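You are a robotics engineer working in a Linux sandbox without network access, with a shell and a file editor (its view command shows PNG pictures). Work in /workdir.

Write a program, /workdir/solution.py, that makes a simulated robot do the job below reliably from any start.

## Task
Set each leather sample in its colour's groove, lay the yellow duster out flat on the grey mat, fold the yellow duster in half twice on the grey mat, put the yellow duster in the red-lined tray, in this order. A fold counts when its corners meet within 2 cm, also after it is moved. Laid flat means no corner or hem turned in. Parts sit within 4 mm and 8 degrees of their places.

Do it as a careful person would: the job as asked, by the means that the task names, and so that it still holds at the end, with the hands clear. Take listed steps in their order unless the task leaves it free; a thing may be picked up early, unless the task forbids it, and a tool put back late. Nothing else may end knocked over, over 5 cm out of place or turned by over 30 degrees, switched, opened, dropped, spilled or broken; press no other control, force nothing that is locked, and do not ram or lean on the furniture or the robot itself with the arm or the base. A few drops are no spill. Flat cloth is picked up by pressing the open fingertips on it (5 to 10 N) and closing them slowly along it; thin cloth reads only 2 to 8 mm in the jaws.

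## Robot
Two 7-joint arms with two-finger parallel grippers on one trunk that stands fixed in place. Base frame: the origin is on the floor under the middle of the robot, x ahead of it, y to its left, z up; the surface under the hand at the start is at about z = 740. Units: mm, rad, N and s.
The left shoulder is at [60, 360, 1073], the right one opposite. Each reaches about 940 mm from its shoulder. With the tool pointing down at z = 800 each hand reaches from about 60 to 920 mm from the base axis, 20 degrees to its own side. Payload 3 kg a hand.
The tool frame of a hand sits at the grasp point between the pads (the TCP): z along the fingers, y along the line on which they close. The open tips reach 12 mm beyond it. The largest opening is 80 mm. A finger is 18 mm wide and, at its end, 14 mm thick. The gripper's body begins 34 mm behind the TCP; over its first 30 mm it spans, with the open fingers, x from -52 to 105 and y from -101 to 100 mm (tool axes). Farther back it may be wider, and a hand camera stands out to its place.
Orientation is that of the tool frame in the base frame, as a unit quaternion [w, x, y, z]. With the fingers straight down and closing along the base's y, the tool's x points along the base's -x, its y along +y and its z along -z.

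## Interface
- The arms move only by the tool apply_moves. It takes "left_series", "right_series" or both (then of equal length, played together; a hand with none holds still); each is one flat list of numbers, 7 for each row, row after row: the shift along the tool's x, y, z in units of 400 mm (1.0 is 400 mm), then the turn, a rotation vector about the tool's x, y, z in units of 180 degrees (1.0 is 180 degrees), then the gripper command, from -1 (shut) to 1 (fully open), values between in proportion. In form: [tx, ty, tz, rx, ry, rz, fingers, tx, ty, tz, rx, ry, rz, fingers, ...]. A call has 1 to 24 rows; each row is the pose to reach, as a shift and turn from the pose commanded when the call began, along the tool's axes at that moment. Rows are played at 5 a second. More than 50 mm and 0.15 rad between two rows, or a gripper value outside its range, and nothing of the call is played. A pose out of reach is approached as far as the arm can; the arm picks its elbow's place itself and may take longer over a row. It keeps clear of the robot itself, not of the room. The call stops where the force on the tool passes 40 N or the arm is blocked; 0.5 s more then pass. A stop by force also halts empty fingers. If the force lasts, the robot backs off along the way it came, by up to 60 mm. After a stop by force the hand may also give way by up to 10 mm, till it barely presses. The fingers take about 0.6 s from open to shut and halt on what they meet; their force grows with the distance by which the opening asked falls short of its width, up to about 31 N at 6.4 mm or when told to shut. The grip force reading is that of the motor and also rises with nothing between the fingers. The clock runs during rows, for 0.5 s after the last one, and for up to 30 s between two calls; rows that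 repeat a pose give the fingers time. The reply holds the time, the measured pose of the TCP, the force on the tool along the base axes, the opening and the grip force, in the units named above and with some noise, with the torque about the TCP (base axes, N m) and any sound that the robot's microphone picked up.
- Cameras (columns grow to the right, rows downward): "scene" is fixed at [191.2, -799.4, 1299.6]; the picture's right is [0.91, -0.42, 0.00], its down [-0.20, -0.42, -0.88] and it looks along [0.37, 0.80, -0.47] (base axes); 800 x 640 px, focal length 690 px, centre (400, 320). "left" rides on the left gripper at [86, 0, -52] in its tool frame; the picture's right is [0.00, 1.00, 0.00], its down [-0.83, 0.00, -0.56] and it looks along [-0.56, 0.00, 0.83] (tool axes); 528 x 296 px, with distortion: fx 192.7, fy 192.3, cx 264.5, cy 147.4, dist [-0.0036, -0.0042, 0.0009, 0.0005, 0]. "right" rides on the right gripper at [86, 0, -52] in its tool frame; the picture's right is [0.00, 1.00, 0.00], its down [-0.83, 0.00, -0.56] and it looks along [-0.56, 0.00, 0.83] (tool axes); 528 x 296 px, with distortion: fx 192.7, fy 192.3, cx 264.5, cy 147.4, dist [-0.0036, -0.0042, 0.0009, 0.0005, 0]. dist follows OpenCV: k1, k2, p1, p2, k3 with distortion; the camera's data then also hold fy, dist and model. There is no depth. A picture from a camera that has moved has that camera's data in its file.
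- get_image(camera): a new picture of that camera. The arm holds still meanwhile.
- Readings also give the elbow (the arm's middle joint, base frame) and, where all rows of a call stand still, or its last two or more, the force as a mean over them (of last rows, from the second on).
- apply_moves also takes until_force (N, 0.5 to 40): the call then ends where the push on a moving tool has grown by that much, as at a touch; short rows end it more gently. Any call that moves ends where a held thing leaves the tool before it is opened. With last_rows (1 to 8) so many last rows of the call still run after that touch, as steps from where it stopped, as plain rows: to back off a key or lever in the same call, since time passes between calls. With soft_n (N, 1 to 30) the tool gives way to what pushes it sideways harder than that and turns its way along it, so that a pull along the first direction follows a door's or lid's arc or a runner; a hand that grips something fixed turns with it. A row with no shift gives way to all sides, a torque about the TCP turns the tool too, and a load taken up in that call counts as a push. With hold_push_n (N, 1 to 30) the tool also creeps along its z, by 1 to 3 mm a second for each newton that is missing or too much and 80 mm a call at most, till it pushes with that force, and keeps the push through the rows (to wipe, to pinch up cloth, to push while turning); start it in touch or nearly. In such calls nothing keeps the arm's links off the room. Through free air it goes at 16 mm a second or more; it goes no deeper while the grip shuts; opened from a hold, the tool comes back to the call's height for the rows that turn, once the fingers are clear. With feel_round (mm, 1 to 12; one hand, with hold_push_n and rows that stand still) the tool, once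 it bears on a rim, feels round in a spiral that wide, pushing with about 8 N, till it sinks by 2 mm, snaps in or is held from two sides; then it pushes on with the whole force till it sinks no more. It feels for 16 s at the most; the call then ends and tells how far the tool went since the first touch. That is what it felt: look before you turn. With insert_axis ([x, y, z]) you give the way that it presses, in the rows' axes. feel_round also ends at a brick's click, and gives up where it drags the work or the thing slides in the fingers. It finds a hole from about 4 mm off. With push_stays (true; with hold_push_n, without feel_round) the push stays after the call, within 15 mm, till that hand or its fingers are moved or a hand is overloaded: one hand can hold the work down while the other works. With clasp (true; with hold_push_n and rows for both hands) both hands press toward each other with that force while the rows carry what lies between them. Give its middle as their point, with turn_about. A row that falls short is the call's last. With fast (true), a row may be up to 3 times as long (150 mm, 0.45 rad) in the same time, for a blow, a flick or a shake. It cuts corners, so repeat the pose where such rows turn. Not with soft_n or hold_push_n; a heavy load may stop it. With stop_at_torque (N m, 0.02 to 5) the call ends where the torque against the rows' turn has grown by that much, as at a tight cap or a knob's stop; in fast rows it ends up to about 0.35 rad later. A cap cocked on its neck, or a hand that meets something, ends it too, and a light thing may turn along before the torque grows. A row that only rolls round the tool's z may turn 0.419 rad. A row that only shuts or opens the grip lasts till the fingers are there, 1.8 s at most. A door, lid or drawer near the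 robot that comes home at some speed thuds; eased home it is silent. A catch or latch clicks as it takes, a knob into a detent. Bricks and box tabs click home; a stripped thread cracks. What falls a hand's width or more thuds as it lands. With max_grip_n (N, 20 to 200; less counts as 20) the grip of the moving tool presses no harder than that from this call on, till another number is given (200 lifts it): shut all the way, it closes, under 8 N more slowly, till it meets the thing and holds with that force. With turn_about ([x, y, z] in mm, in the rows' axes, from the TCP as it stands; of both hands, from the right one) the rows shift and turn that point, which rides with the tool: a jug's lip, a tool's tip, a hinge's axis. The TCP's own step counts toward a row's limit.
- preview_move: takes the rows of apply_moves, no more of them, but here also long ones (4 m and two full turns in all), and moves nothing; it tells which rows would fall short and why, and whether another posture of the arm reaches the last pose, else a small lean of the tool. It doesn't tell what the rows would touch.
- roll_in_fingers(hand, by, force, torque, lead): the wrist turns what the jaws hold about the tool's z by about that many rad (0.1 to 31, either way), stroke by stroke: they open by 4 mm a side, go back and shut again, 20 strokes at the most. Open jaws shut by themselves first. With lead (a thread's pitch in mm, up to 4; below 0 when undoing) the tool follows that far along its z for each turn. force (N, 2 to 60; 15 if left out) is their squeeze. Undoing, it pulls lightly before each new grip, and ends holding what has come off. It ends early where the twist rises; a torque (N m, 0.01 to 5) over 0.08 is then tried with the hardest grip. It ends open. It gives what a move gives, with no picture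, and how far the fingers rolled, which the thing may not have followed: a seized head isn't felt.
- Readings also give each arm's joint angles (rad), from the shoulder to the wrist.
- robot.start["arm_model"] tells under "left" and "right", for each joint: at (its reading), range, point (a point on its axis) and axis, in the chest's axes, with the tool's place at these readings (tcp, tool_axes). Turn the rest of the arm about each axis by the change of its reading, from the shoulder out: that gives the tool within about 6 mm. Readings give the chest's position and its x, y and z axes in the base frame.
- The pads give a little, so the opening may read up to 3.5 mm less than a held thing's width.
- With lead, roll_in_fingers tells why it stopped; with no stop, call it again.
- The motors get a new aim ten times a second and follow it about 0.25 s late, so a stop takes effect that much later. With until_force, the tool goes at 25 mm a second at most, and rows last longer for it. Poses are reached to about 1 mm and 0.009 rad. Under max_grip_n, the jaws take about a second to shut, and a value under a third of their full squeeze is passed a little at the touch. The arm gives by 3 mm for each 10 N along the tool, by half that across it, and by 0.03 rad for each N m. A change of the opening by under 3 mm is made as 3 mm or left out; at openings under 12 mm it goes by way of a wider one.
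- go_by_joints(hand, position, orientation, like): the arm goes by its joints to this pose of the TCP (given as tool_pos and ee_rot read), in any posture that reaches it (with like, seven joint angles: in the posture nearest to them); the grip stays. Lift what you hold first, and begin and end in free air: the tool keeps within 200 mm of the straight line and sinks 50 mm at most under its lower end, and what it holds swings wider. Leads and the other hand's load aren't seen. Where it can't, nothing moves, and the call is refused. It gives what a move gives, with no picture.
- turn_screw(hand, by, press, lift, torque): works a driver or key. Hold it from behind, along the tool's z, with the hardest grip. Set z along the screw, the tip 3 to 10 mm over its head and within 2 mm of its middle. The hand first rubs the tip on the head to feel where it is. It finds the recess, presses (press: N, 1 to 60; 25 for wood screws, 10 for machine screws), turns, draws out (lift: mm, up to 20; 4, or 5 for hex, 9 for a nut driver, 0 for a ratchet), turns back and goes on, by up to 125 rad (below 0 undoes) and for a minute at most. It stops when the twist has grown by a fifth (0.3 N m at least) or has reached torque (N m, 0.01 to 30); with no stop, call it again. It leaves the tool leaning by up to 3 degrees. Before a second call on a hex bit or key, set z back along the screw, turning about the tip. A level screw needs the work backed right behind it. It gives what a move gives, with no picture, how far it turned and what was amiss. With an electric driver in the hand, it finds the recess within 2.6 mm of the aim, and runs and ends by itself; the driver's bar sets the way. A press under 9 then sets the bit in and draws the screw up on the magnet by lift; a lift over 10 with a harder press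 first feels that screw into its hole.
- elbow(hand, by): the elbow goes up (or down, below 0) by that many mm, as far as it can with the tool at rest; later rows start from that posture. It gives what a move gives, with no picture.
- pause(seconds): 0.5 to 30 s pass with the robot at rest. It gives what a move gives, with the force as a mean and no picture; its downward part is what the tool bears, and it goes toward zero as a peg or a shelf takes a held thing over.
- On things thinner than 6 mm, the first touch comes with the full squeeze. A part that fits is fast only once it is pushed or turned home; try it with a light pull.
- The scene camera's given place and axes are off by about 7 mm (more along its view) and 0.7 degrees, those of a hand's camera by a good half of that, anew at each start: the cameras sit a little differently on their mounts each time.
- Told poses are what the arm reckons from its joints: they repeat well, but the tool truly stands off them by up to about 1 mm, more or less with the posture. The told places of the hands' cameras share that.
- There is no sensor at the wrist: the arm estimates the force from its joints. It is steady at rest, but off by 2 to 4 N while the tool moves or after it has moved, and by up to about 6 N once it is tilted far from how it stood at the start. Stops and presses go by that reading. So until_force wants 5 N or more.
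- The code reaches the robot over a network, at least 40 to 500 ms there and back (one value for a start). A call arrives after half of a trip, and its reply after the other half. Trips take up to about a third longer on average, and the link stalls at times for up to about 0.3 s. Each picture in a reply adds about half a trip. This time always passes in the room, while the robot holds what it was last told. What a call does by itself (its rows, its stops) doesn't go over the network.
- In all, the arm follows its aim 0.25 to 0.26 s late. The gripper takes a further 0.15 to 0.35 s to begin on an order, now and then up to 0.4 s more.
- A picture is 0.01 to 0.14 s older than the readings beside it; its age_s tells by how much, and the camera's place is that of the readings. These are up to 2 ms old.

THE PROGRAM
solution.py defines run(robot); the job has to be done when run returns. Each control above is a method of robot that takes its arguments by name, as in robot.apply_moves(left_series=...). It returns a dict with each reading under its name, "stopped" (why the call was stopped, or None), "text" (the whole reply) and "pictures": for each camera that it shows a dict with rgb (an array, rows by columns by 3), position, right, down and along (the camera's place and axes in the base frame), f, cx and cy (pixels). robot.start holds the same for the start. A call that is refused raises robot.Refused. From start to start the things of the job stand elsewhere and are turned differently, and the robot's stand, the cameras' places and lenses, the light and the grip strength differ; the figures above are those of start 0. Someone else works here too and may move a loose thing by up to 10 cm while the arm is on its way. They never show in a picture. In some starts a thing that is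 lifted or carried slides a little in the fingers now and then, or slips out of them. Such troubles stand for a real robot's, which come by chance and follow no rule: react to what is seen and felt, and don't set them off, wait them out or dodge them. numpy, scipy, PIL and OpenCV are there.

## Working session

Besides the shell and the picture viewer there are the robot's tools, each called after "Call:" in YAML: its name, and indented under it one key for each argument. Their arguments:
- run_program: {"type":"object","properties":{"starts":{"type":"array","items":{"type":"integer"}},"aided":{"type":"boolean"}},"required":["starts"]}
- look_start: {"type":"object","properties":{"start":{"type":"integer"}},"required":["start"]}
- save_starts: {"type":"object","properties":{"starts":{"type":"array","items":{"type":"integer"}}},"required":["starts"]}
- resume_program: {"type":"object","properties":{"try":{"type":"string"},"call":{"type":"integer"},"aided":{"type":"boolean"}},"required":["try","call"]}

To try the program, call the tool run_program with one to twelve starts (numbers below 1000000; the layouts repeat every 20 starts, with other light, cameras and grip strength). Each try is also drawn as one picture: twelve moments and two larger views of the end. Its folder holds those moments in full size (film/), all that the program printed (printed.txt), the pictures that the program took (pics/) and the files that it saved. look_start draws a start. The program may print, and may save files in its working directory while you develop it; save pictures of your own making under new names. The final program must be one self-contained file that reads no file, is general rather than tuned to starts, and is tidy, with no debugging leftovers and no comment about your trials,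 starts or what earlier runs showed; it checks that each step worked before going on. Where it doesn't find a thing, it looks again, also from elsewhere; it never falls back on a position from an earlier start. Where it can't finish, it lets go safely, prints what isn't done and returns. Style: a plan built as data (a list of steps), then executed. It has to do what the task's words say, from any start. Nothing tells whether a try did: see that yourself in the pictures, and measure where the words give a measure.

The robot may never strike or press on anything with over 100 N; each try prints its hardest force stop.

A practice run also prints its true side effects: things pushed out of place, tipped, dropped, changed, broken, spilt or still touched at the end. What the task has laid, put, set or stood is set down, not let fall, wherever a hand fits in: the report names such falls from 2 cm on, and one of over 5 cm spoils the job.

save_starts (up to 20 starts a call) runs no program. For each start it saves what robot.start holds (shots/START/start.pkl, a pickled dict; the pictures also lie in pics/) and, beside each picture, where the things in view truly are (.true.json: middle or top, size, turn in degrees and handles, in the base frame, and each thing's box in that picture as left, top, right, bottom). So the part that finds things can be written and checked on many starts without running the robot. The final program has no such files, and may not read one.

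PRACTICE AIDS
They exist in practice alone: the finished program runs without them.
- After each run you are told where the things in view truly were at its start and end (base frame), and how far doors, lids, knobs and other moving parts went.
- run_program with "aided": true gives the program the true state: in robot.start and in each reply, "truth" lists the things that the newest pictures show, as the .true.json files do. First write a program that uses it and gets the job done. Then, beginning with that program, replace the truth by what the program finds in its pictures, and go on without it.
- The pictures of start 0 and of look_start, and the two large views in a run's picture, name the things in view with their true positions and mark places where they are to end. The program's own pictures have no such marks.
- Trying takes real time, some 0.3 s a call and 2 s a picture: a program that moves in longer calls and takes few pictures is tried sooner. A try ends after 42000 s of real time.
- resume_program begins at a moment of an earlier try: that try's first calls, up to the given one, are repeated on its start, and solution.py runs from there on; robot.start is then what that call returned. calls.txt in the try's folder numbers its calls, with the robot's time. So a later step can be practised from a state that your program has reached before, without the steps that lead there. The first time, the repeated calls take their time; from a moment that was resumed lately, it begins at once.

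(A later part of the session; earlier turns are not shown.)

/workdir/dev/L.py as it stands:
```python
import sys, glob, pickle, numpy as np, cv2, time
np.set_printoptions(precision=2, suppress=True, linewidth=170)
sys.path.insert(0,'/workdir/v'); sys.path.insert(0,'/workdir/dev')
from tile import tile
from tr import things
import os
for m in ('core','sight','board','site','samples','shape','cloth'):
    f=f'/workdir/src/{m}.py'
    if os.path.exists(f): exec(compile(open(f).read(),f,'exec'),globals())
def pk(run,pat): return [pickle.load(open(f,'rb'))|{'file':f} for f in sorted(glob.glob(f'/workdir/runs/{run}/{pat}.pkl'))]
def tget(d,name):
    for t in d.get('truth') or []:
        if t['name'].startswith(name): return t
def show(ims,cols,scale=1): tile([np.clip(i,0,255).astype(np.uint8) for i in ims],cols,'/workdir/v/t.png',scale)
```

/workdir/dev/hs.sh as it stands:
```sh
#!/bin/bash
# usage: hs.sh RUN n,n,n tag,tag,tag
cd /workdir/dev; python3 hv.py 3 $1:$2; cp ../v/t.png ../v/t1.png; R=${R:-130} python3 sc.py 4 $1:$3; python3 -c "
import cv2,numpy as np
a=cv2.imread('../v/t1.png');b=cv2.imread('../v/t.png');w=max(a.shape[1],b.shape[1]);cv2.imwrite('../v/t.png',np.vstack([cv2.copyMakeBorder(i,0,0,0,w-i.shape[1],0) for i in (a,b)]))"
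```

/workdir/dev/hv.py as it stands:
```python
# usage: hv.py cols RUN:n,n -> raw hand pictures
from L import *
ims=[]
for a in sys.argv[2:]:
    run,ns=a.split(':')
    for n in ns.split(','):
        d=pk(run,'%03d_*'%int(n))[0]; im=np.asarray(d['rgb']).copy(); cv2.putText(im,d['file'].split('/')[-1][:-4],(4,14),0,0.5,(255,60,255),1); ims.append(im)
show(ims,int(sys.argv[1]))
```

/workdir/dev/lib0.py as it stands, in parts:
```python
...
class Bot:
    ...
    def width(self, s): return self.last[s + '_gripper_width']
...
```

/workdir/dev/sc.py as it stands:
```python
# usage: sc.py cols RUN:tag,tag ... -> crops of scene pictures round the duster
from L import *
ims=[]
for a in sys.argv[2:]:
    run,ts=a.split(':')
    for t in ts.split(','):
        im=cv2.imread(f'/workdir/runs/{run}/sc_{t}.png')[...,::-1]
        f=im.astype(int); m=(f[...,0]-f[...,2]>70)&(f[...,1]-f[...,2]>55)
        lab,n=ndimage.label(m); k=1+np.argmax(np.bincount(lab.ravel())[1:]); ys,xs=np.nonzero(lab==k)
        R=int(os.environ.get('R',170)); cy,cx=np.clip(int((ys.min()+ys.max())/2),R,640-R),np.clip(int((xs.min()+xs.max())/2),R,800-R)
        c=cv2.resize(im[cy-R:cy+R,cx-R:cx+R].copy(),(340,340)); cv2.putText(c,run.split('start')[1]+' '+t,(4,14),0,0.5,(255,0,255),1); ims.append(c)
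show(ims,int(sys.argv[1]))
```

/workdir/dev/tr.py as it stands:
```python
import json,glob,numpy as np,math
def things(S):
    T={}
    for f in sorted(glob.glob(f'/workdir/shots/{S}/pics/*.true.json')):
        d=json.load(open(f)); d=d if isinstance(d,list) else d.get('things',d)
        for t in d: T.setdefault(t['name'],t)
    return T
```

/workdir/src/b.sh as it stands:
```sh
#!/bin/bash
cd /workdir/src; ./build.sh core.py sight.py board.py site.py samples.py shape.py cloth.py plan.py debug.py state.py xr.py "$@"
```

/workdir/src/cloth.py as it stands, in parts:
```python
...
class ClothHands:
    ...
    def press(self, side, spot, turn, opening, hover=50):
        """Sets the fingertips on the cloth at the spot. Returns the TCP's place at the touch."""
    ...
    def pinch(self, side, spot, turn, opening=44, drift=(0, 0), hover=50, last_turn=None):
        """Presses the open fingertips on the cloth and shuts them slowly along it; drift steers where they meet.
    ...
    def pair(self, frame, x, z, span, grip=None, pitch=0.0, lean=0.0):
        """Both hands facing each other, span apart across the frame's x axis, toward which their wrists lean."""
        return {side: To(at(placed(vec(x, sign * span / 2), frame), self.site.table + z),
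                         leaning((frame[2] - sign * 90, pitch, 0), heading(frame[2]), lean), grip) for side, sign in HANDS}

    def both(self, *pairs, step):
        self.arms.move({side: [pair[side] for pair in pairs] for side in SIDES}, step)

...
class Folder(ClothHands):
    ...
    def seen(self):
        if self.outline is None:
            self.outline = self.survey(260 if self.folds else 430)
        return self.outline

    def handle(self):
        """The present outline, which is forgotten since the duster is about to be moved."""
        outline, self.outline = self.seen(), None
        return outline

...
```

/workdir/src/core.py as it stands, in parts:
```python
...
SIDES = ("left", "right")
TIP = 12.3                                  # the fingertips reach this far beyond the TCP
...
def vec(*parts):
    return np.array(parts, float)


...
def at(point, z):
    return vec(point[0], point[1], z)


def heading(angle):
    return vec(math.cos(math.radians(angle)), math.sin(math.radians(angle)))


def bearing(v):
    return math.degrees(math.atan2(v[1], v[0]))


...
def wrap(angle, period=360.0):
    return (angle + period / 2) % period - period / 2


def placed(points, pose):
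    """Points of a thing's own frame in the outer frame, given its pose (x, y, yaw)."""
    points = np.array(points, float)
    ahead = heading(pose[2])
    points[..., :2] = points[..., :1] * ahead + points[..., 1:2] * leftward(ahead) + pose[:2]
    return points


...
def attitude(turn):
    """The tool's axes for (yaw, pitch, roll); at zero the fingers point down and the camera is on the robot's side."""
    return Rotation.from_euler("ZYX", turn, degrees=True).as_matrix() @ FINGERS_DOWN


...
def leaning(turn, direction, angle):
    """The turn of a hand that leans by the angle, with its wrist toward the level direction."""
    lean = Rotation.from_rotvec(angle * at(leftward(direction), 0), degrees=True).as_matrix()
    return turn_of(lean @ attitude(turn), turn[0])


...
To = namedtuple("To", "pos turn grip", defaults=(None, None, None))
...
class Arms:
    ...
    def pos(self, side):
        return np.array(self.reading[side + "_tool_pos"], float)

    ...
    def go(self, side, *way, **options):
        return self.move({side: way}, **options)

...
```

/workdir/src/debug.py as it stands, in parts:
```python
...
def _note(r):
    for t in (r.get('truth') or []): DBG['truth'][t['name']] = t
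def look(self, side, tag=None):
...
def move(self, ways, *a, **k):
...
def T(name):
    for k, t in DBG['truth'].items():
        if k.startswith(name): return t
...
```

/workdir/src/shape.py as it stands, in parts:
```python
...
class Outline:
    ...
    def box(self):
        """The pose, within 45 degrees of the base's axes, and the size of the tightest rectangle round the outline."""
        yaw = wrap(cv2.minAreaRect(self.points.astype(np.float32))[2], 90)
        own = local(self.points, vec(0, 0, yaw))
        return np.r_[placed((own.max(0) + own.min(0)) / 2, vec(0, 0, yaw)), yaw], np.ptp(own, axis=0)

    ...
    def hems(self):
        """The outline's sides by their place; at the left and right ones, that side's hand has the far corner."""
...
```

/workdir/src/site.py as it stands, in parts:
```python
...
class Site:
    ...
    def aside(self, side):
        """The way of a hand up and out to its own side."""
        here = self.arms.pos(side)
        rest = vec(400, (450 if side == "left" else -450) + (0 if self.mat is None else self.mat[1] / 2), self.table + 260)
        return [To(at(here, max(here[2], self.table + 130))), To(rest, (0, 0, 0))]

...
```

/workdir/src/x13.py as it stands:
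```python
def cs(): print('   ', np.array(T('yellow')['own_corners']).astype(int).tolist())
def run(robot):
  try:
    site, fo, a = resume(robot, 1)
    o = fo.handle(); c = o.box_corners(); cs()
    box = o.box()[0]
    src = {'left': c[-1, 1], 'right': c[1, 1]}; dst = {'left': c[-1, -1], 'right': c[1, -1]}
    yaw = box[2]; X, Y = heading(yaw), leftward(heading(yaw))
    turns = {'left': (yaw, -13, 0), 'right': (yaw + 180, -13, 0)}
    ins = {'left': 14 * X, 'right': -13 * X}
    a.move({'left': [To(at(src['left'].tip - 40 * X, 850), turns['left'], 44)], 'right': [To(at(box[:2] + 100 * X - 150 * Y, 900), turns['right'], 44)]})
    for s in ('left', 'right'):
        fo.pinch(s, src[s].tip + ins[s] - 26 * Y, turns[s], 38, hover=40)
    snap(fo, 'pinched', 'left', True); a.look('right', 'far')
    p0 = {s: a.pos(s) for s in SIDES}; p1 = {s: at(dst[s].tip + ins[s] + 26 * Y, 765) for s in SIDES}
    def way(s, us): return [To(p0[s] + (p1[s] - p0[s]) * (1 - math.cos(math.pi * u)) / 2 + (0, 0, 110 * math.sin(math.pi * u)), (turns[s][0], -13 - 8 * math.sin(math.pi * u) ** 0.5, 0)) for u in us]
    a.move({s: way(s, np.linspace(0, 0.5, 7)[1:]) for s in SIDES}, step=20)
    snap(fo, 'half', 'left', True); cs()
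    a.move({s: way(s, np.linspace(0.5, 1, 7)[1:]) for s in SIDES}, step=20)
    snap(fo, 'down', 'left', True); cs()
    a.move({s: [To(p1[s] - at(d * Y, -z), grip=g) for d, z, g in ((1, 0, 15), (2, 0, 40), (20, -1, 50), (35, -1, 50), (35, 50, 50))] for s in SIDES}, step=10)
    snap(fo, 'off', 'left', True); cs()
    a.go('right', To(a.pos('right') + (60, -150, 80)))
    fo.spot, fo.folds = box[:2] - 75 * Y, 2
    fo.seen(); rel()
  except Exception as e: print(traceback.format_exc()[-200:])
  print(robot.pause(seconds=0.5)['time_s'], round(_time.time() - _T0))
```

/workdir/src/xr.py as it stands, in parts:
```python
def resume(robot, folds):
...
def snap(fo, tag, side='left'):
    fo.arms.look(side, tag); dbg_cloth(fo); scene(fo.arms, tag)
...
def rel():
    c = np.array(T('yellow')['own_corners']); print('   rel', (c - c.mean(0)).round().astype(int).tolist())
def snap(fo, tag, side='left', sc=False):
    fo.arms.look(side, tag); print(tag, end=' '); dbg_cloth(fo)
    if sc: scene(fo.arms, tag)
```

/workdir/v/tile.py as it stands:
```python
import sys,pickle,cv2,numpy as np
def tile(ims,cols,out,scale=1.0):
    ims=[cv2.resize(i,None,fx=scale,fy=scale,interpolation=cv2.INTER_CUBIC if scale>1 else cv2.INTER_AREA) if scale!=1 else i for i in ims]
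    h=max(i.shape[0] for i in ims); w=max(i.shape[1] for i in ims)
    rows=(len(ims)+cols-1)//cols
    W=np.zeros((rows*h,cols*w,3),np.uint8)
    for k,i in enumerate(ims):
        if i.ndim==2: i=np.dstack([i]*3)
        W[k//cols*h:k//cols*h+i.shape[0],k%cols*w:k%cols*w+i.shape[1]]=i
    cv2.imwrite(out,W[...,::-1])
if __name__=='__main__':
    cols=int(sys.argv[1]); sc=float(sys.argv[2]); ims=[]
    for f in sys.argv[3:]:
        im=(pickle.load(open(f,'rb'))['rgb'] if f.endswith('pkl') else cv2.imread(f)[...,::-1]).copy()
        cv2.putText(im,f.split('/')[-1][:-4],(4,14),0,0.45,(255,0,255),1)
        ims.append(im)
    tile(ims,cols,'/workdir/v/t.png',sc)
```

View /workdir/v/t.png

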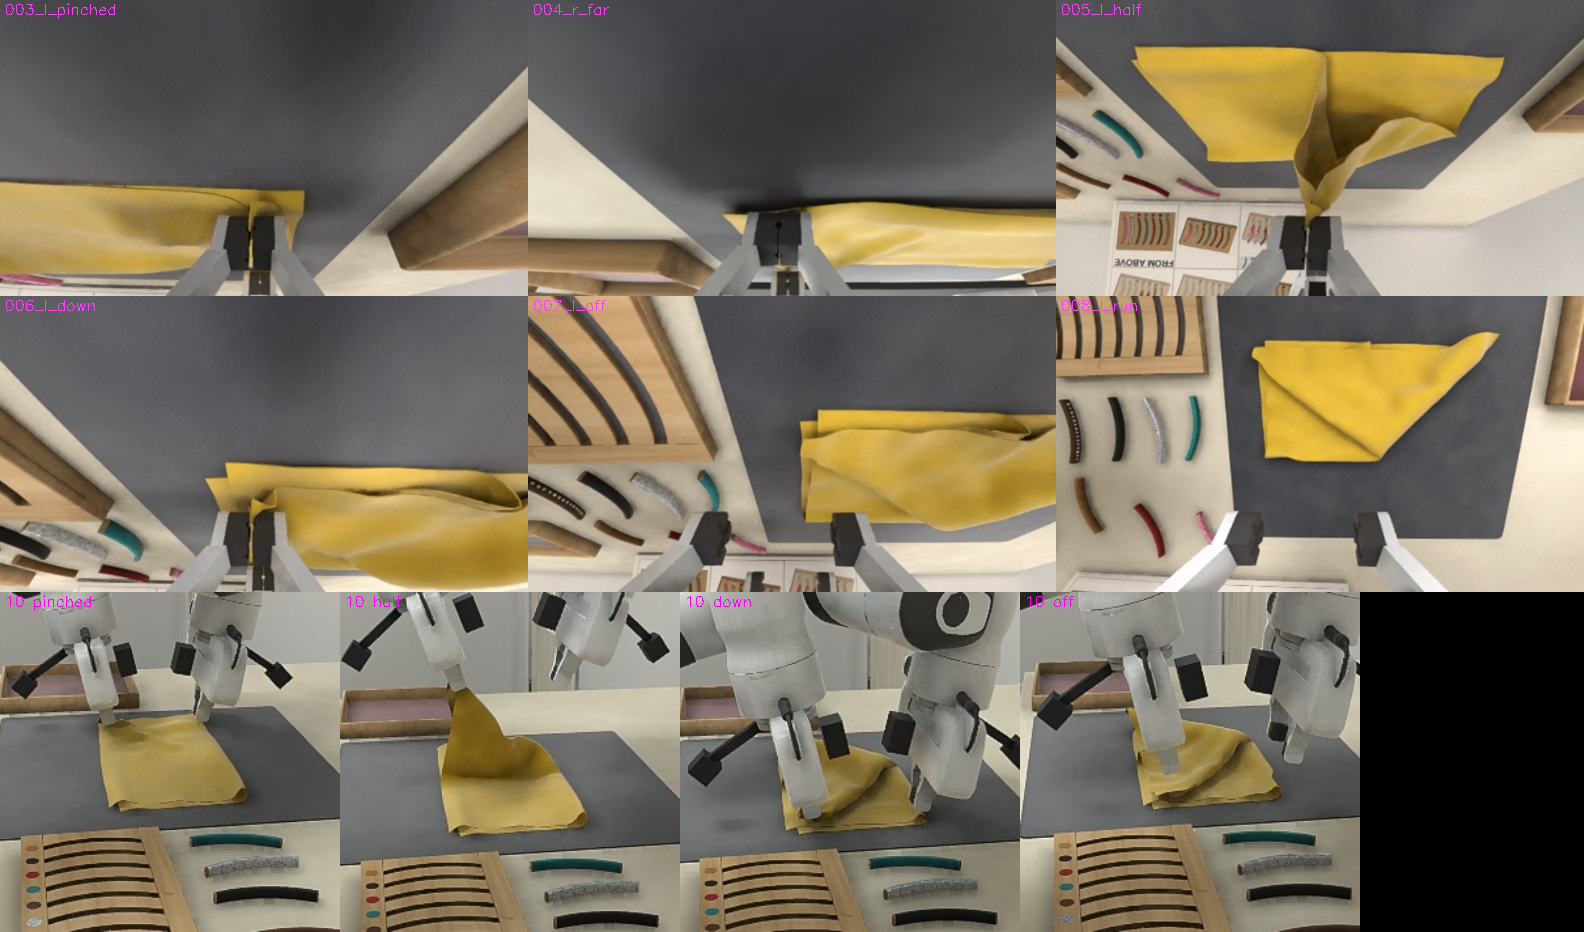

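```bash
cd /workdir/src; python3 - <<'E'
s=open('x13.py').read()
a=s.index("    ins = "); b=s.index("    snap(fo, 'pinched'")
s=s[:a]+'''    ins = {'left': 10 * X, 'right': -11 * X}
    a.move({'left': [To(at(src['left'].tip - 40 * X, 850), turns['left'], 44)], 'right': [To(at(box[:2] + 100 * X - 150 * Y, 900), turns['right'], 44)]})
    for s in ('left', 'right'):
        assert fo.pinch(s, src[s].tip + ins[s] - 24 * Y, (turns[s][0], -4 * (s == 'right'), 0), 34, -Y, hover=40)
        a.go(s, To(at(a.pos(s), 775), (turns[s][0], -21 if s == 'left' else -13, 0)), step=10)
'''+s[b:]
s=s.replace("+ 26 * Y, 765","+ 34 * Y, 767").replace("-13 - 8 *","-15 - 8 *")
open('x13.py','w').write(s)
E
./b.sh x13.py
```

```text
built
```

Call:
resume_program:
  try: "063_start10"
  call: 111
  aided: true

```text
start 10: the program ran to its end; ended at 295 s after 17 calls; force stops 0; side effects: duster is still touched; picture: runs/077_start10/film.png
truly, at the start (base frame, mm): grooved sample board middle [372.0, -301.0, 746.0], turned -89.0 degrees; tan leather sample middle [614.0, -395.0, 745.0], turned 98.0 degrees; black leather sample middle [505.0, -329.0, 745.0], turned -97.0 degrees; red leather sample middle [650.0, -305.0, 745.0], turned -74.0 degrees; teal leather sample middle [503.0, -227.0, 745.0], turned -101.0 degrees; brown studded leather sample middle [508.0, -392.0, 745.0], turned -93.0 degrees; silver glitter leather sample middle [506.0, -276.0, 745.0], turned -86.0 degrees; pink glitter leather sample middle [661.0, -217.0, 745.0], turned 118.0 degrees; yellow duster middle [636.0, 323.0, 758.0], its own corners [[706.0, 389.0, 741.0], [740.0, 310.0, 741.0], [557.0, 344.0, 741.0], [574.0, 383.0, 741.0]], 24% lying open; grey mat top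 [467.0, 10.0, 742.0], turned 90.0 degrees; cloth tray top [368.0, 325.0, 744.0], turned -90.0 degrees; sample leaflet middle [827.0, -231.0, 873.0], turned -91.0 degrees; red-lined tray middle [368.0, 325.0, 752.0], turned -90.0 degrees; blue-lined tray middle [632.0, -555.0, 750.0], turned -90.0 degrees; folded teal t-shirt middle [422.0, -552.0, 771.0], turned -89.0 degrees
truly, at the end (base frame, mm): grooved sample board middle [372.0, -301.0, 746.0], turned -89.0 degrees; tan leather sample middle [614.0, -395.0, 745.0], turned 98.0 degrees; black leather sample middle [505.0, -329.0, 745.0], turned -97.0 degrees; red leather sample middle [650.0, -305.0, 745.0], turned -74.0 degrees; teal leather sample middle [503.0, -227.0, 745.0], turned -101.0 degrees; brown studded leather sample middle [508.0, -392.0, 745.0], turned -93.0 degrees; silver glitter leather sample middle [506.0, -276.0, 745.0], turned -86.0 degrees; pink glitter leather sample middle [661.0, -217.0, 745.0], turned 118.0 degrees; yellow duster middle [471.0, 8.0, 746.0], its own corners [[410.0, 126.0, 751.0], [404.0, 157.0, 743.0], [402.0, -141.0, 743.0], [400.0, -137.0, 743.0]], 50% lying open; grey mat top [467.0, 10.0, 742.0], turned 90.0 degrees; cloth tray top [368.0, 325.0, 744.0], turned -90.0 degrees; red-lined tray middle [368.0, 325.0, 752.0], turned -90.0 degrees; sample leaflet middle [827.0, -231.0, 873.0], turned -91.0 degrees
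[2 t268 open 0.51 cov 0.49 box 149 302@7,-2 dent 6 fl 2 5 2 1 z 1 1 1 1 gaps 2 2]
    [[402, 155, 743], [404, 156, 743], [401, -141, 743], [401, -143, 743]]
z2.1 w1.8 z1.6 w0.0  ins[s] - 24 * Y, (turns[s][0], -4 * (s == 'right'), 0), 34, -Y, hover=40)
           ~~~~~~~~^^^^^^^^^^^^^^^^^^^^^^^^^^^^^^^^^^^^^^^^^^^^^^^^^^^^^^^^^^^^^^^^^^^^^^^^^^^^^^^^^^^^^^^^^^
AssertionError

295.1 45
```

```bash
cd /workdir/dev; ./hs.sh 077_start10 3,4,5,6,7,8 pinched,half,down,off
```

```text
Traceback (most recent call last):
  File "/workdir/dev/hv.py", line 7, in <module>
    d=pk(run,'%03d_*'%int(n))[0]; im=np.asarray(d['rgb']).copy(); cv2.putText(im,d['file'].split('/')[-1][:-4],(4,14),0,0.5,(255,60,255),1); ims.append(im)
      ~~~~~~~~~~~~~~~~~~~~~~~^^^
IndexError: list index out of range
[ WARN:0@0.208] global loadsave.cpp:275 findDecoder imread_('/workdir/runs/077_start10/sc_pinched.png'): can't open/read file: check file path/integrity
Traceback (most recent call last):
  File "/workdir/dev/sc.py", line 7, in <module>
    im=cv2.imread(f'/workdir/runs/{run}/sc_{t}.png')[...,::-1]
       ~~~~~~~~~~~~~~~~~~~~~~~~~~~~~~~~~~~~~~~~~~~~~^^^^^^^^^^
TypeError: 'NoneType' object is not subscriptable
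```

View /workdir/v/t.png

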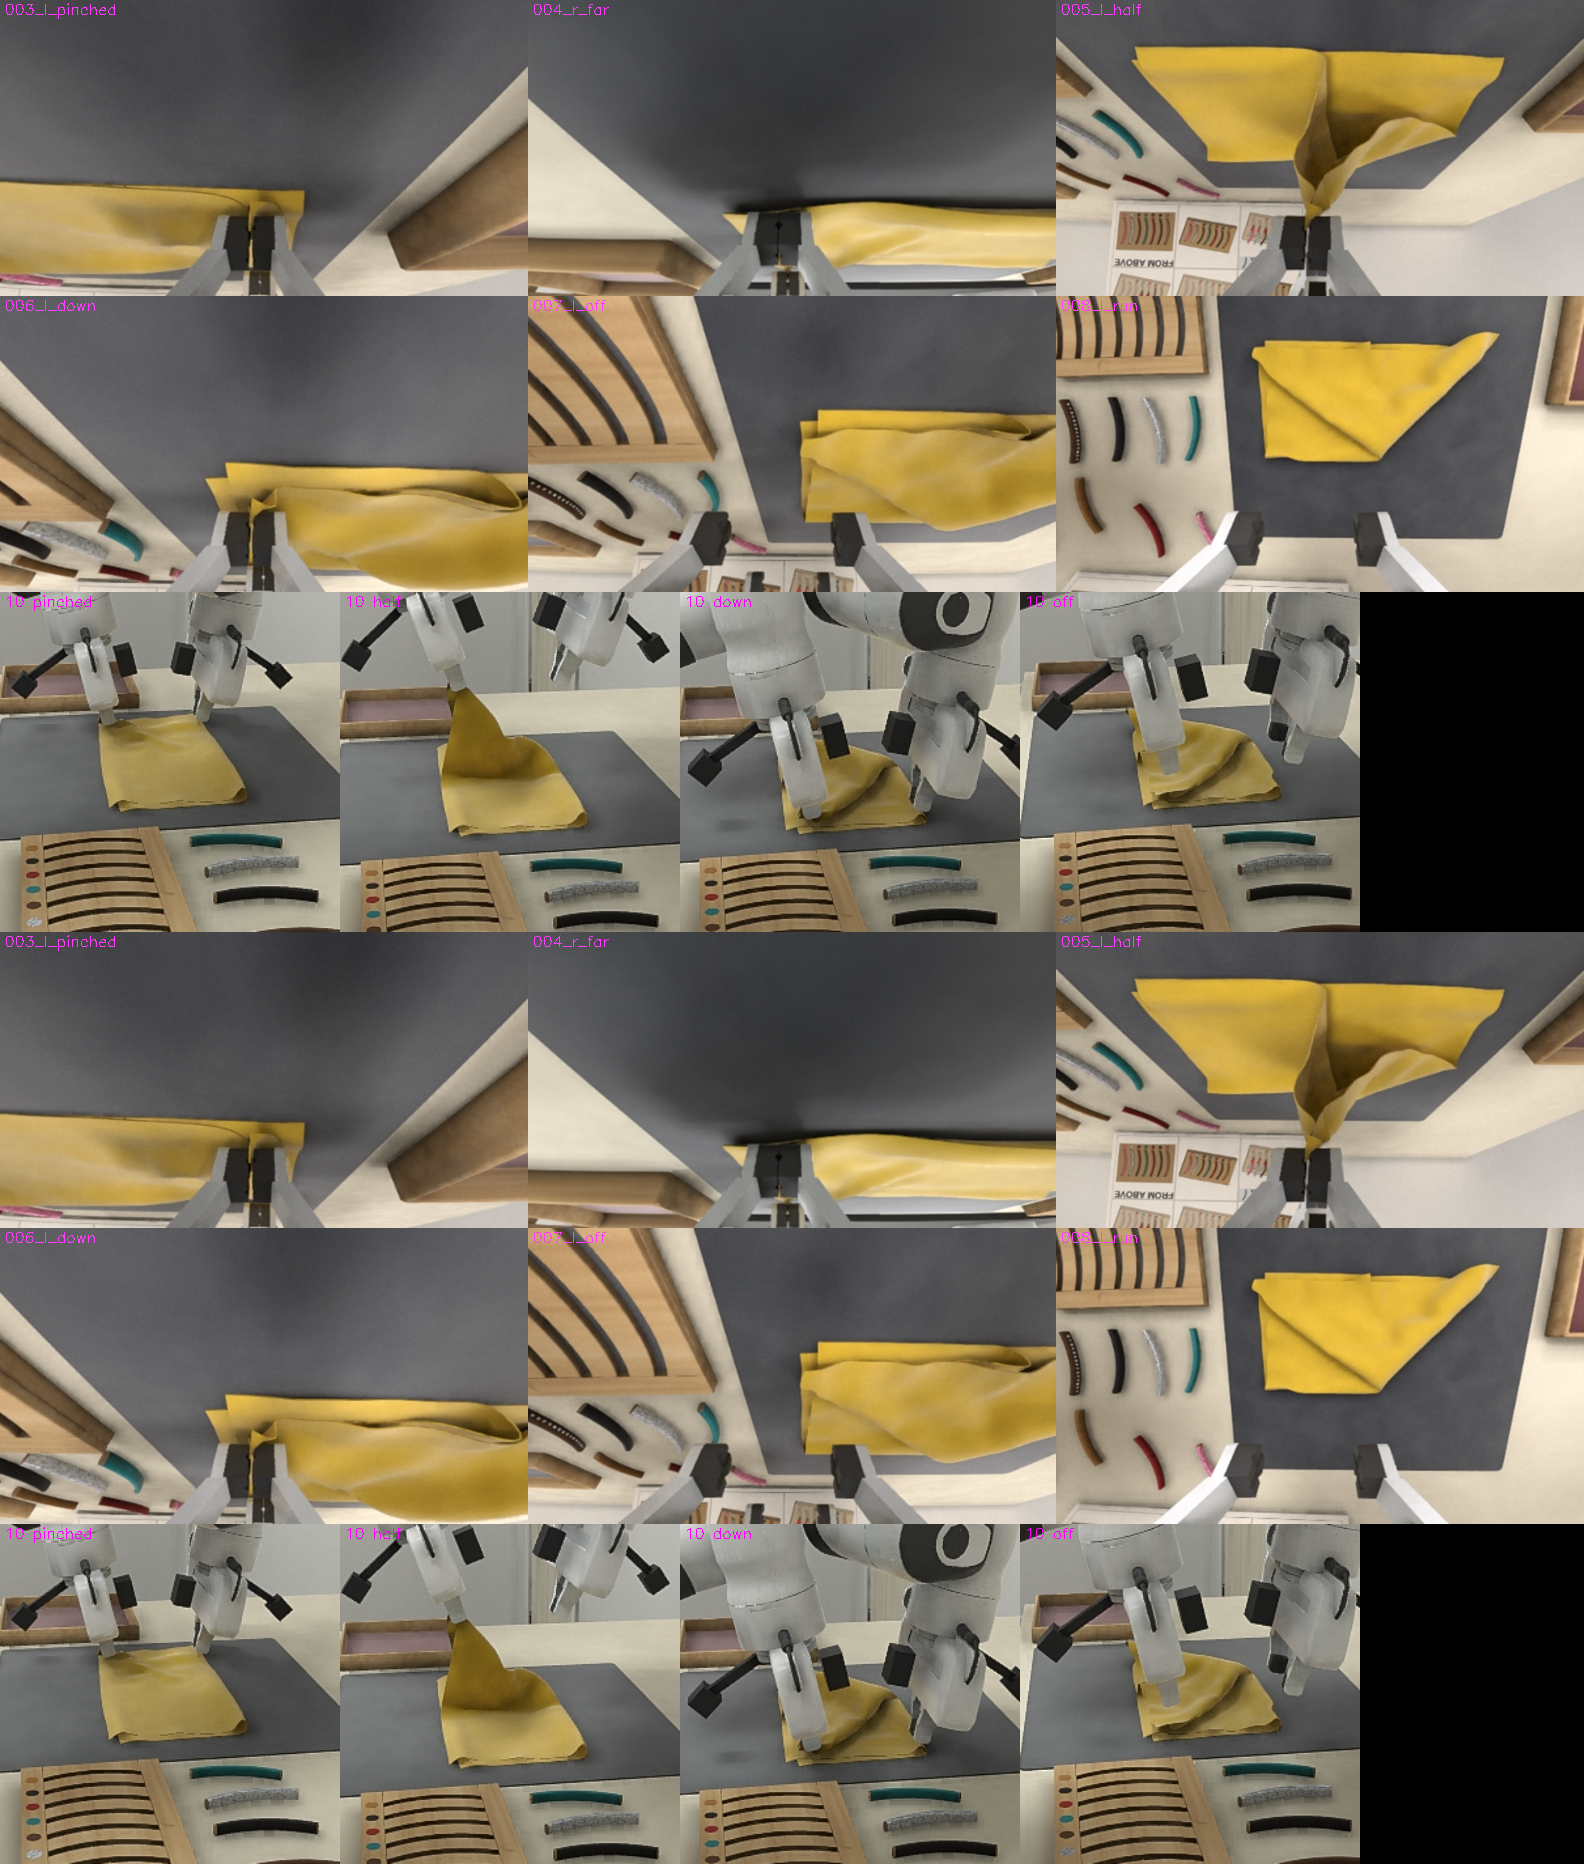

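```bash
cd /workdir/src; sed -i '2a set -e; rm -f /workdir/v/t.png' ../dev/hs.sh; sed -i 's/^cd \/workdir\/dev; python3 hv.py 3/cd \/workdir\/dev; python3 hv.py ${C:-3}/' ../dev/hs.sh; python3 - <<'E'
s=open('x13.py').read()
a=s.index("    ins = "); b=s.index("    snap(fo, 'half'")
s=s[:a]+'''    ins = {'left': 22 * X, 'right': -10 * X}
    a.move({'left': [To(at(src['left'].tip - 70 * X, 850), turns['left'], 56)], 'right': [To(at(box[:2] + 100 * X - 150 * Y, 900), turns['right'], 44)]})
    ok = fo.pinch('right', src['right'].tip + ins['right'] - 14 * Y, (yaw + 180, 0, 0), 44, -Y, hover=40)
    a.look('right', 'far'); assert ok
    p0 = {'right': a.pos('right')}
    a.go('right', To(at(a.pos('right'), 790), (yaw + 180, -25, 0)), step=10)
    g = fo.press('left', src['left'].tip + ins['left'] - 9 * Y, (yaw, -8, 0), 54, hover=40); print('pin', g[2] - site.contact['left'])
    snap(fo, 'pinned', 'left')
    a.go('right', To(p0['right'] + at(-25 * Y - 12 * X, 62), (yaw + 180, -30, 0)), step=10)
    snap(fo, 'curled', 'left', True)
    a.go('left', *[To(g + at(-Y * (54 - w) / 2, r), grip=w) for w, r in ((46, 0), (38, 0), (30, 0), (22, 0), (14, 0), (10, 0), (0, 2), (0, 4), (0, 5), (0, 6))])
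    print('w', a.width('left')); snap(fo, 'pinched', 'left', True); cs()
    p0['left'] = a.pos('left'); p1 = {s: at(dst[s].tip + ins[s] + 32 * Y, 767) for s in SIDES}
    def way(s, us): return [To(p0[s] + (p1[s] - p0[s]) * (1 - math.cos(math.pi * u)) / 2 + (0, 0, 110 * math.sin(math.pi * u)), (turns[s][0], -17 - 8 * math.sin(math.pi * u) ** 0.5, 0)) for u in us]
    a.move({s: way(s, np.linspace(0, 0.5, 7)[3:]) for s in SIDES}, step=20)
'''+s[b:]
open('x13.py','w').write(s)
E
./b.sh x13.py
```

```text
built
```

Call:
resume_program:
  try: "063_start10"
  call: 111
  aided: true

```text
start 10: the program ran to its end; ended at 318 s after 37 calls; force stops 0; side effects: none; picture: runs/078_start10/film.png
truly, at the start (base frame, mm): grooved sample board middle [372.0, -301.0, 746.0], turned -89.0 degrees; tan leather sample middle [614.0, -395.0, 745.0], turned 98.0 degrees; black leather sample middle [505.0, -329.0, 745.0], turned -97.0 degrees; red leather sample middle [650.0, -305.0, 745.0], turned -74.0 degrees; teal leather sample middle [503.0, -227.0, 745.0], turned -101.0 degrees; brown studded leather sample middle [508.0, -392.0, 745.0], turned -93.0 degrees; silver glitter leather sample middle [506.0, -276.0, 745.0], turned -86.0 degrees; pink glitter leather sample middle [661.0, -217.0, 745.0], turned 118.0 degrees; yellow duster middle [636.0, 323.0, 758.0], its own corners [[706.0, 389.0, 741.0], [740.0, 310.0, 741.0], [557.0, 344.0, 741.0], [574.0, 383.0, 741.0]], 24% lying open; grey mat top [467.0, 10.0, 742.0], turned 90.0 degrees; cloth tray top [368.0, 325.0, 744.0], turned -90.0 degrees; sample leaflet middle [827.0, -231.0, 873.0], turned -91.0 degrees; red-lined tray middle [368.0, 325.0, 752.0], turned -90.0 degrees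; blue-lined tray middle [632.0, -555.0, 750.0], turned -90.0 degrees; folded teal t-shirt middle [422.0, -552.0, 771.0], turned -89.0 degrees
truly, at the end (base frame, mm): grooved sample board middle [372.0, -301.0, 746.0], turned -89.0 degrees; tan leather sample middle [614.0, -395.0, 745.0], turned 98.0 degrees; black leather sample middle [505.0, -329.0, 745.0], turned -97.0 degrees; red leather sample middle [650.0, -305.0, 745.0], turned -74.0 degrees; teal leather sample middle [503.0, -227.0, 745.0], turned -101.0 degrees; brown studded leather sample middle [508.0, -392.0, 745.0], turned -93.0 degrees; silver glitter leather sample middle [506.0, -276.0, 745.0], turned -86.0 degrees; pink glitter leather sample middle [661.0, -217.0, 745.0], turned 118.0 degrees; yellow duster middle [477.0, -87.0, 750.0], its own corners [[478.0, -135.0, 768.0], [430.0, -145.0, 762.0], [402.0, -140.0, 743.0], [401.0, -137.0, 743.0]], 23% lying open; grey mat top [467.0, 10.0, 742.0], turned 90.0 degrees; cloth tray top [368.0, 325.0, 744.0], turned -90.0 degrees; folded teal t-shirt middle [422.0, -552.0, 771.0], turned -89.0 degrees; folded teal t-shirt middle [425.0, -548.0, 750.0], turned -91.0 degrees; sample leaflet middle [827.0, -231.0, 873.0], turned -91.0 degrees; blue-lined tray middle [632.0, -555.0, 750.0], turned -90.0 degrees; pink tin middle [407.0, -755.0, 755.0], turned -90.0 degrees
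[2 t269 open 0.51 cov 0.49 box 150 303@7,-2 dent 6 fl 2 4 1 1 z 1 1 1 1 gaps 2 2]
    [[402, 155, 743], [404, 156, 743], [401, -141, 743], [401, -143, 743]]
z1.5 w2.1 pin 2.2999999999999545
pinned [4 t291 open 0.48 z 2 1 1 2 gaps 2 25]
curled [5 t292 open 0.45 z 17 1 1 2 gaps 2 42]
w 2.1
pinched [6 t295 open 0.43 z 32 7 1 2 gaps 2 40]
    [[457, 128, 774], [427, 122, 749], [402, -140, 743], [402, -138, 744]]
half [7 t299 open 0.28 z 126 120 1 2 gaps 3 32]
    [[464, 7, 868], [433, 6, 862], [402, -140, 743], [402, -137, 744]]
down [8 t302 open 0.21 z 31 13 1 2 gaps 3 42 43 47 82 82]
    [[474, -114, 773], [431, -110, 755], [402, -140, 743], [401, -137, 744]]
off [9 t306 open 0.23 z 26 20 1 1 gaps 3 34 36 49 80 81]
    [[478, -135, 768], [430, -145, 762], [402, -140, 743], [401, -137, 743]]
[10 t317 open 0.23 cov 0.23 box 156 149@7,-97 dent 16 fl 1 5 12 11 z 26 20 1 1 gaps 3 34 36 49 80 81]
   rel [[50, 4, 14], [2, -6, 8], [-26, -1, -11], [-27, 2, -11]]
318.3 85
```

```bash
cd /workdir/dev; ./hs.sh 078_start10 4,5,6,7,8,10 curled,pinched,half,down
```

```text
(no output)
```

View /workdir/v/t.png

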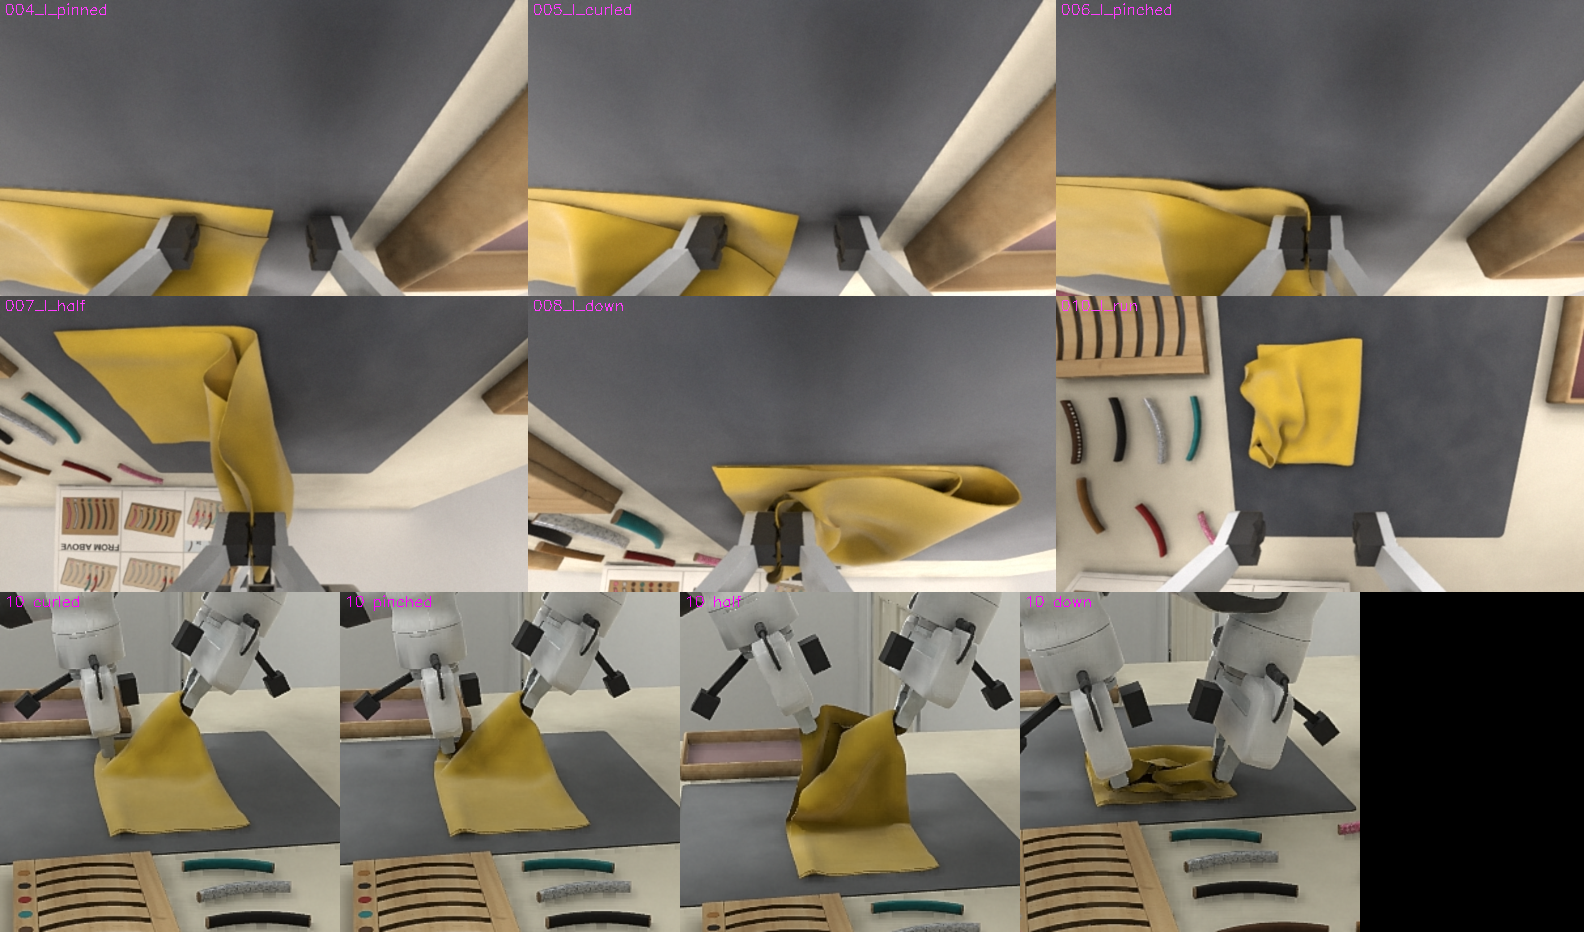

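```bash
cd /workdir/src; cat > x15.py <<'E'
def cor(a):
    _note(a.robot.get_image(camera='left')); return np.array(T('yellow')['own_corners'])
def run(robot):
  try:
    site, fo, a = resume(robot, 1); a.move({'right': site.aside('right')})
    X, Y = vec(1, 0), vec(0, 1); k = 0
    for sgn, idx in ((1, (0, 1)), (-1, (3, 2))):
      for pitch, lean, push in ((-8, 0, 0), (0, 1.5, 0), (-8, 1.5, 1), (0, 3, 0), (-13, 3, 1), (0, 0, 1)):
        c = cor(a); out = sgn * Y
        tip = vec(c[list(idx), 0].max(), sgn * (sgn * c[list(idx), 1]).max())
        turn = leaning((0, pitch, 0), out, lean)
        g = fo.press('left', tip + 16 * X - 10 * out, turn, 40, hover=25) - (0, 0, push)
        a.go('left', *[To(g + at(-out * (40 - w) / 2, r), grip=w) for w, r in ((34, 0), (28, 0), (22, 0), (16, 0), (10, 0), (10, 0), (0, 2), (0, 4), (0, 5), (0, 6))])
        a.look('left', 'p'); d = np.array(T('yellow')['own_corners'])
        print(pitch, lean, push, 'z%.1f' % (g[2] + push - site.contact['left']), 'w', a.width('left'), 'stag', (c[idx[0]] - c[idx[1]])[:2] * (1, sgn), 'top', (d[idx[0]] - c[idx[0]]) * (1, sgn, 1), 'low', (d[idx[1]] - c[idx[1]]) * (1, sgn, 1))
        p = a.pos('left')
        a.go('left', To(grip=20), To(p + at(15 * out, 0), grip=36), To(p + at(50 * out, -1)), To(p + at(55 * out, 30)), step=10)
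  except Exception as e: print(traceback.format_exc()[-200:])
  print(robot.pause(seconds=0.5)['time_s'], round(_time.time() - _T0))
E
./b.sh x15.py
```

```text
built
```

Call:
resume_program:
  try: "063_start10"
  call: 111
  aided: true

```text
start 10: the program ran to its end; ended at 391 s after 75 calls; force stops 0; side effects: none; picture: runs/079_start10/film.png
truly, at the start (base frame, mm): grooved sample board middle [372.0, -301.0, 746.0], turned -89.0 degrees; tan leather sample middle [614.0, -395.0, 745.0], turned 98.0 degrees; black leather sample middle [505.0, -329.0, 745.0], turned -97.0 degrees; red leather sample middle [650.0, -305.0, 745.0], turned -74.0 degrees; teal leather sample middle [503.0, -227.0, 745.0], turned -101.0 degrees; brown studded leather sample middle [508.0, -392.0, 745.0], turned -93.0 degrees; silver glitter leather sample middle [506.0, -276.0, 745.0], turned -86.0 degrees; pink glitter leather sample middle [661.0, -217.0, 745.0], turned 118.0 degrees; yellow duster middle [636.0, 323.0, 758.0], its own corners [[706.0, 389.0, 741.0], [740.0, 310.0, 741.0], [557.0, 344.0, 741.0], [574.0, 383.0, 741.0]], 24% lying open; grey mat top [467.0, 10.0, 742.0], turned 90.0 degrees; cloth tray top [368.0, 325.0, 744.0], turned -90.0 degrees; sample leaflet middle [827.0, -231.0, 873.0], turned -91.0 degrees; red-lined tray middle [368.0, 325.0, 752.0], turned -90.0 degrees; blue-lined tray middle [632.0, -555.0, 750.0], turned -90.0 degrees; folded teal t-shirt middle [422.0, -552.0, 771.0], turned -89.0 degrees
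truly, at the end (base frame, mm): grooved sample board middle [372.0, -301.0, 746.0], turned -89.0 degrees; tan leather sample middle [614.0, -395.0, 745.0], turned 98.0 degrees; black leather sample middle [505.0, -329.0, 745.0], turned -97.0 degrees; red leather sample middle [650.0, -305.0, 745.0], turned -74.0 degrees; teal leather sample middle [503.0, -227.0, 745.0], turned -101.0 degrees; brown studded leather sample middle [508.0, -392.0, 745.0], turned -93.0 degrees; silver glitter leather sample middle [506.0, -276.0, 745.0], turned -86.0 degrees; pink glitter leather sample middle [661.0, -217.0, 745.0], turned 118.0 degrees; yellow duster middle [453.0, 43.0, 747.0], its own corners [[399.0, 161.0, 743.0], [399.0, 126.0, 742.0], [375.0, -50.0, 743.0], [357.0, -64.0, 746.0]], 44% lying open; grey mat top [467.0, 10.0, 742.0], turned 90.0 degrees; cloth tray top [368.0, 326.0, 744.0], turned -90.0 degrees; folded teal t-shirt middle [422.0, -552.0, 771.0], turned -89.0 degrees; folded teal t-shirt middle [425.0, -548.0, 750.0], turned -91.0 degrees; blue-lined tray middle [632.0, -555.0, 750.0], turned -90.0 degrees; pink tin middle [407.0, -755.0, 755.0], turned -90.0 degrees; red-lined tray middle [368.0, 326.0, 752.0], turned -90.0 degrees
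-8 0 0 z2.6 w 3.6 stag [-2. -1.] top [  1. -29.   5.] low [ 15. -21.   0.]
0 1.5 0 z1.2 w 3.0 stag [-9. -3.] top [  0. -23.  13.] low [  5. -20.   0.]
-8 1.5 1 z2.0 w 3.3 stag [-12.  10.] top [  5. -26.   7.] low [ 3. -8.  2.]
0 3 0 z1.1 w 3.3 stag [-6.  2.] top [  0. -29.  11.] low [  0. -18.   2.]
-13 3 1 z3.3 w 3.3 stag [-6. -1.] top [  8. -28.  11.] low [-11. -30.   0.]
0 0 1 z1.7 w 2.1 stag [-2. 10.] top [ -3. -28.  -1.] low [ -2. -22.  -1.]
-8 0 0 z2.7 w 0.0 stag [-26. -28.] top [0. 3. 0.] low [ 0. -2.  0.]
0 1.5 0 z1.4 w 1.8 stag [-26. -23.] top [ 2. -8.  0.] low [  3. -30.  17.]
-8 1.5 1 z2.4 w 2.4 stag [-26. -15.] top [  0. -13.  17.] low [ -2. -30.  10.]
0 3 0 z1.7 w 2.4 stag [-23.  -4.] top [  1. -24.  19.] low [  1. -30.  16.]
-13 3 1 z3.0 w 2.1 stag [-23.  -6.] top [  6. -16.  30.] low [ -1. -29.  18.]
0 0 1 z1.6 w 2.1 stag [-19.   4.] top [  9. -22.  29.] low [  4. -14.   2.]
391.4 200
```

```bash
cd /workdir/dev; python3 - <<'E'
from L import *
ims=[]
for d in pk('079_start10','*_p'):
    ims.append(cv2.resize(np.asarray(d['rgb'])[176:296,174:354],None,fx=2,fy=2,interpolation=cv2.INTER_CUBIC))
show(ims,4)
E
```

```text
(no output)
```

View /workdir/v/t.png

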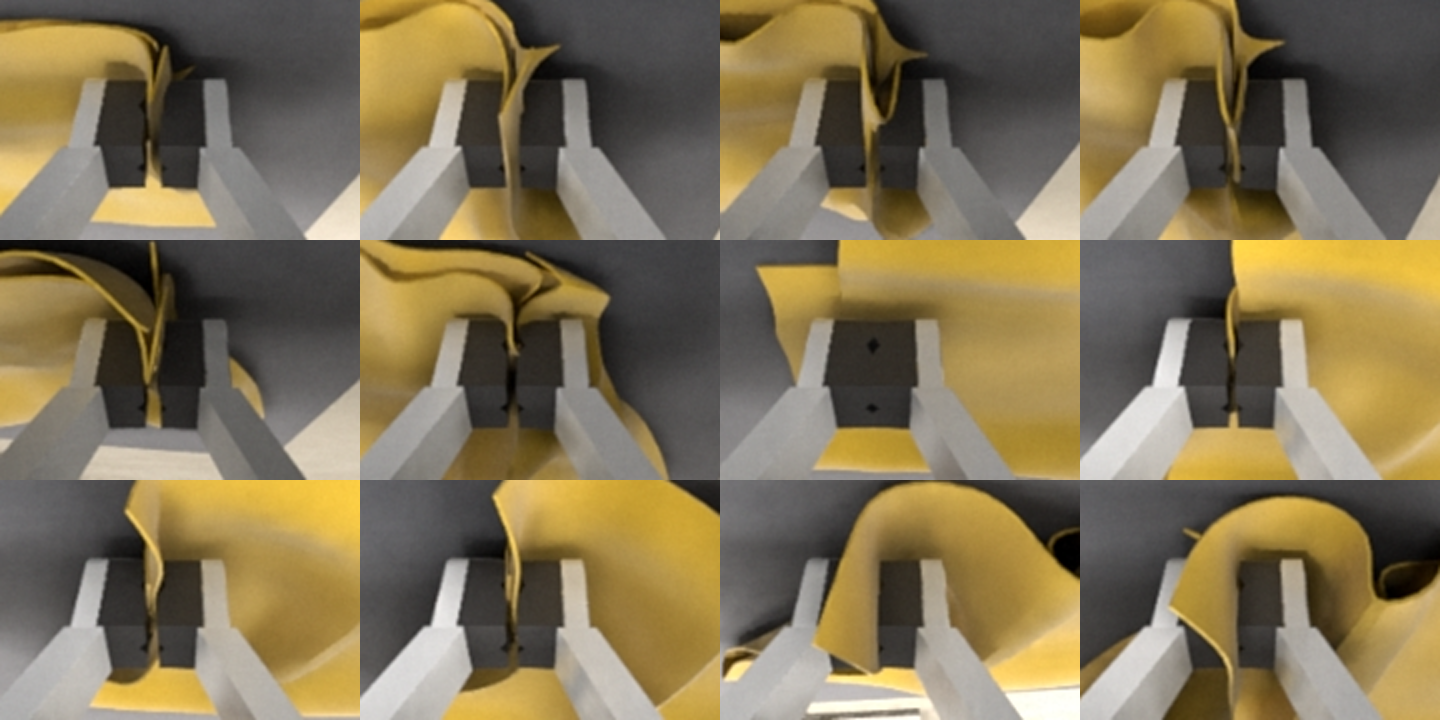

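```bash
cd /workdir/src; cp cloth.py cloth_v2.bak; cat > x13.py <<'E'
def cs(): print('   ', np.array(T('yellow')['own_corners']).astype(int).tolist())
def scoop(fo, frame, way, span, lean, depth=30, opening=40, pitch=-14.5):
    a = fo.arms; out = way * heading(frame[2])
    gs = fo.pair(frame, way * (opening / 2 - depth), 60, span, opening, pitch, way * lean)
    fo.both(fo.pair(frame, 0, 130, span + 140, opening, pitch), gs, step=40)
    st = {s: fo.press(s, p.pos + TIP * attitude(p.turn)[:, 2], p.turn, opening, 40) - (0, 0, 0.5) for s, p in gs.items()}
    a.move({s: [To(st[s] + at(-out * (opening - w) / 2, r), grip=w) for w, r in [(w, 0) for w in np.linspace(opening, 10, 6)[1:]] + [(10, 0), (0, 2), (0, 4), (0, 5), (0, 6)]] for s in SIDES})
    print('z', [round(st[s][2] - fo.site.contact[s], 1) for s in SIDES], 'w', a.width('left'), a.width('right')); snap(fo, 'scooped'); a.look('right', 'scooped'); cs()
def run(robot):
  try:
    site, fo, a = resume(robot, 1)
    o = fo.handle(); h = o.hems(); cs()
    fr = {k: np.r_[(h[k].ends['left'].tip + h[k].ends['right'].tip) / 2, 90 + wrap(bearing(h[k].outward) - 90, 180)] for k in SIDES}
    span = o.box()[1].min() - 27; P = -14.5
    a.move({'left': [To(at(o.middle - (150, 0), 880), (0, P, 0), 40)], 'right': [To(at(o.middle + (100, -200), 920), (180, P, 0), 40)]})
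    scoop(fo, fr['right'], -1, span, 3)
    p0 = np.r_[placed(vec(30, 0), fr['right']), fr['right'][2]]; p1 = np.r_[placed(vec(-30, 0), fr['left']), fr['left'][2]]
    def way(us): return [fo.pair(p0 + (p1 - p0) * (1 - math.cos(math.pi * u)) / 2, 0, 24 + 100 * math.sin(math.pi * u), span, None, P - 4 * math.sin(math.pi * u), 12 * u * u) for u in us]
    fo.both(*way(np.linspace(0, 0.5, 7)[1:]), step=20)
    snap(fo, 'half', 'left', True); cs()
    fo.both(*way(np.linspace(0.5, 1, 7)[1:]), step=20)
    snap(fo, 'down', 'left', True); cs()
    fo.both(*(fo.pair(p1, x, z, span, g, P, 12) for x, z, g in ((3, 25, 14), (12, 27, 36), (16, 28, 44), (18, 30, 44), (24, 70, 44))), step=10)
    snap(fo, 'off', 'left', True); cs()
    fo.both(fo.pair(p1, -60, 160, span + 120, 44, P), step=40)
    fo.spot, fo.folds = placed(vec(-45, 0), p1), 2
    fo.seen(); rel()
  except Exception as e: print(traceback.format_exc()[-200:])
  print(robot.pause(seconds=0.5)['time_s'], round(_time.time() - _T0))
E
./b.sh x13.py
```

```text
built
```

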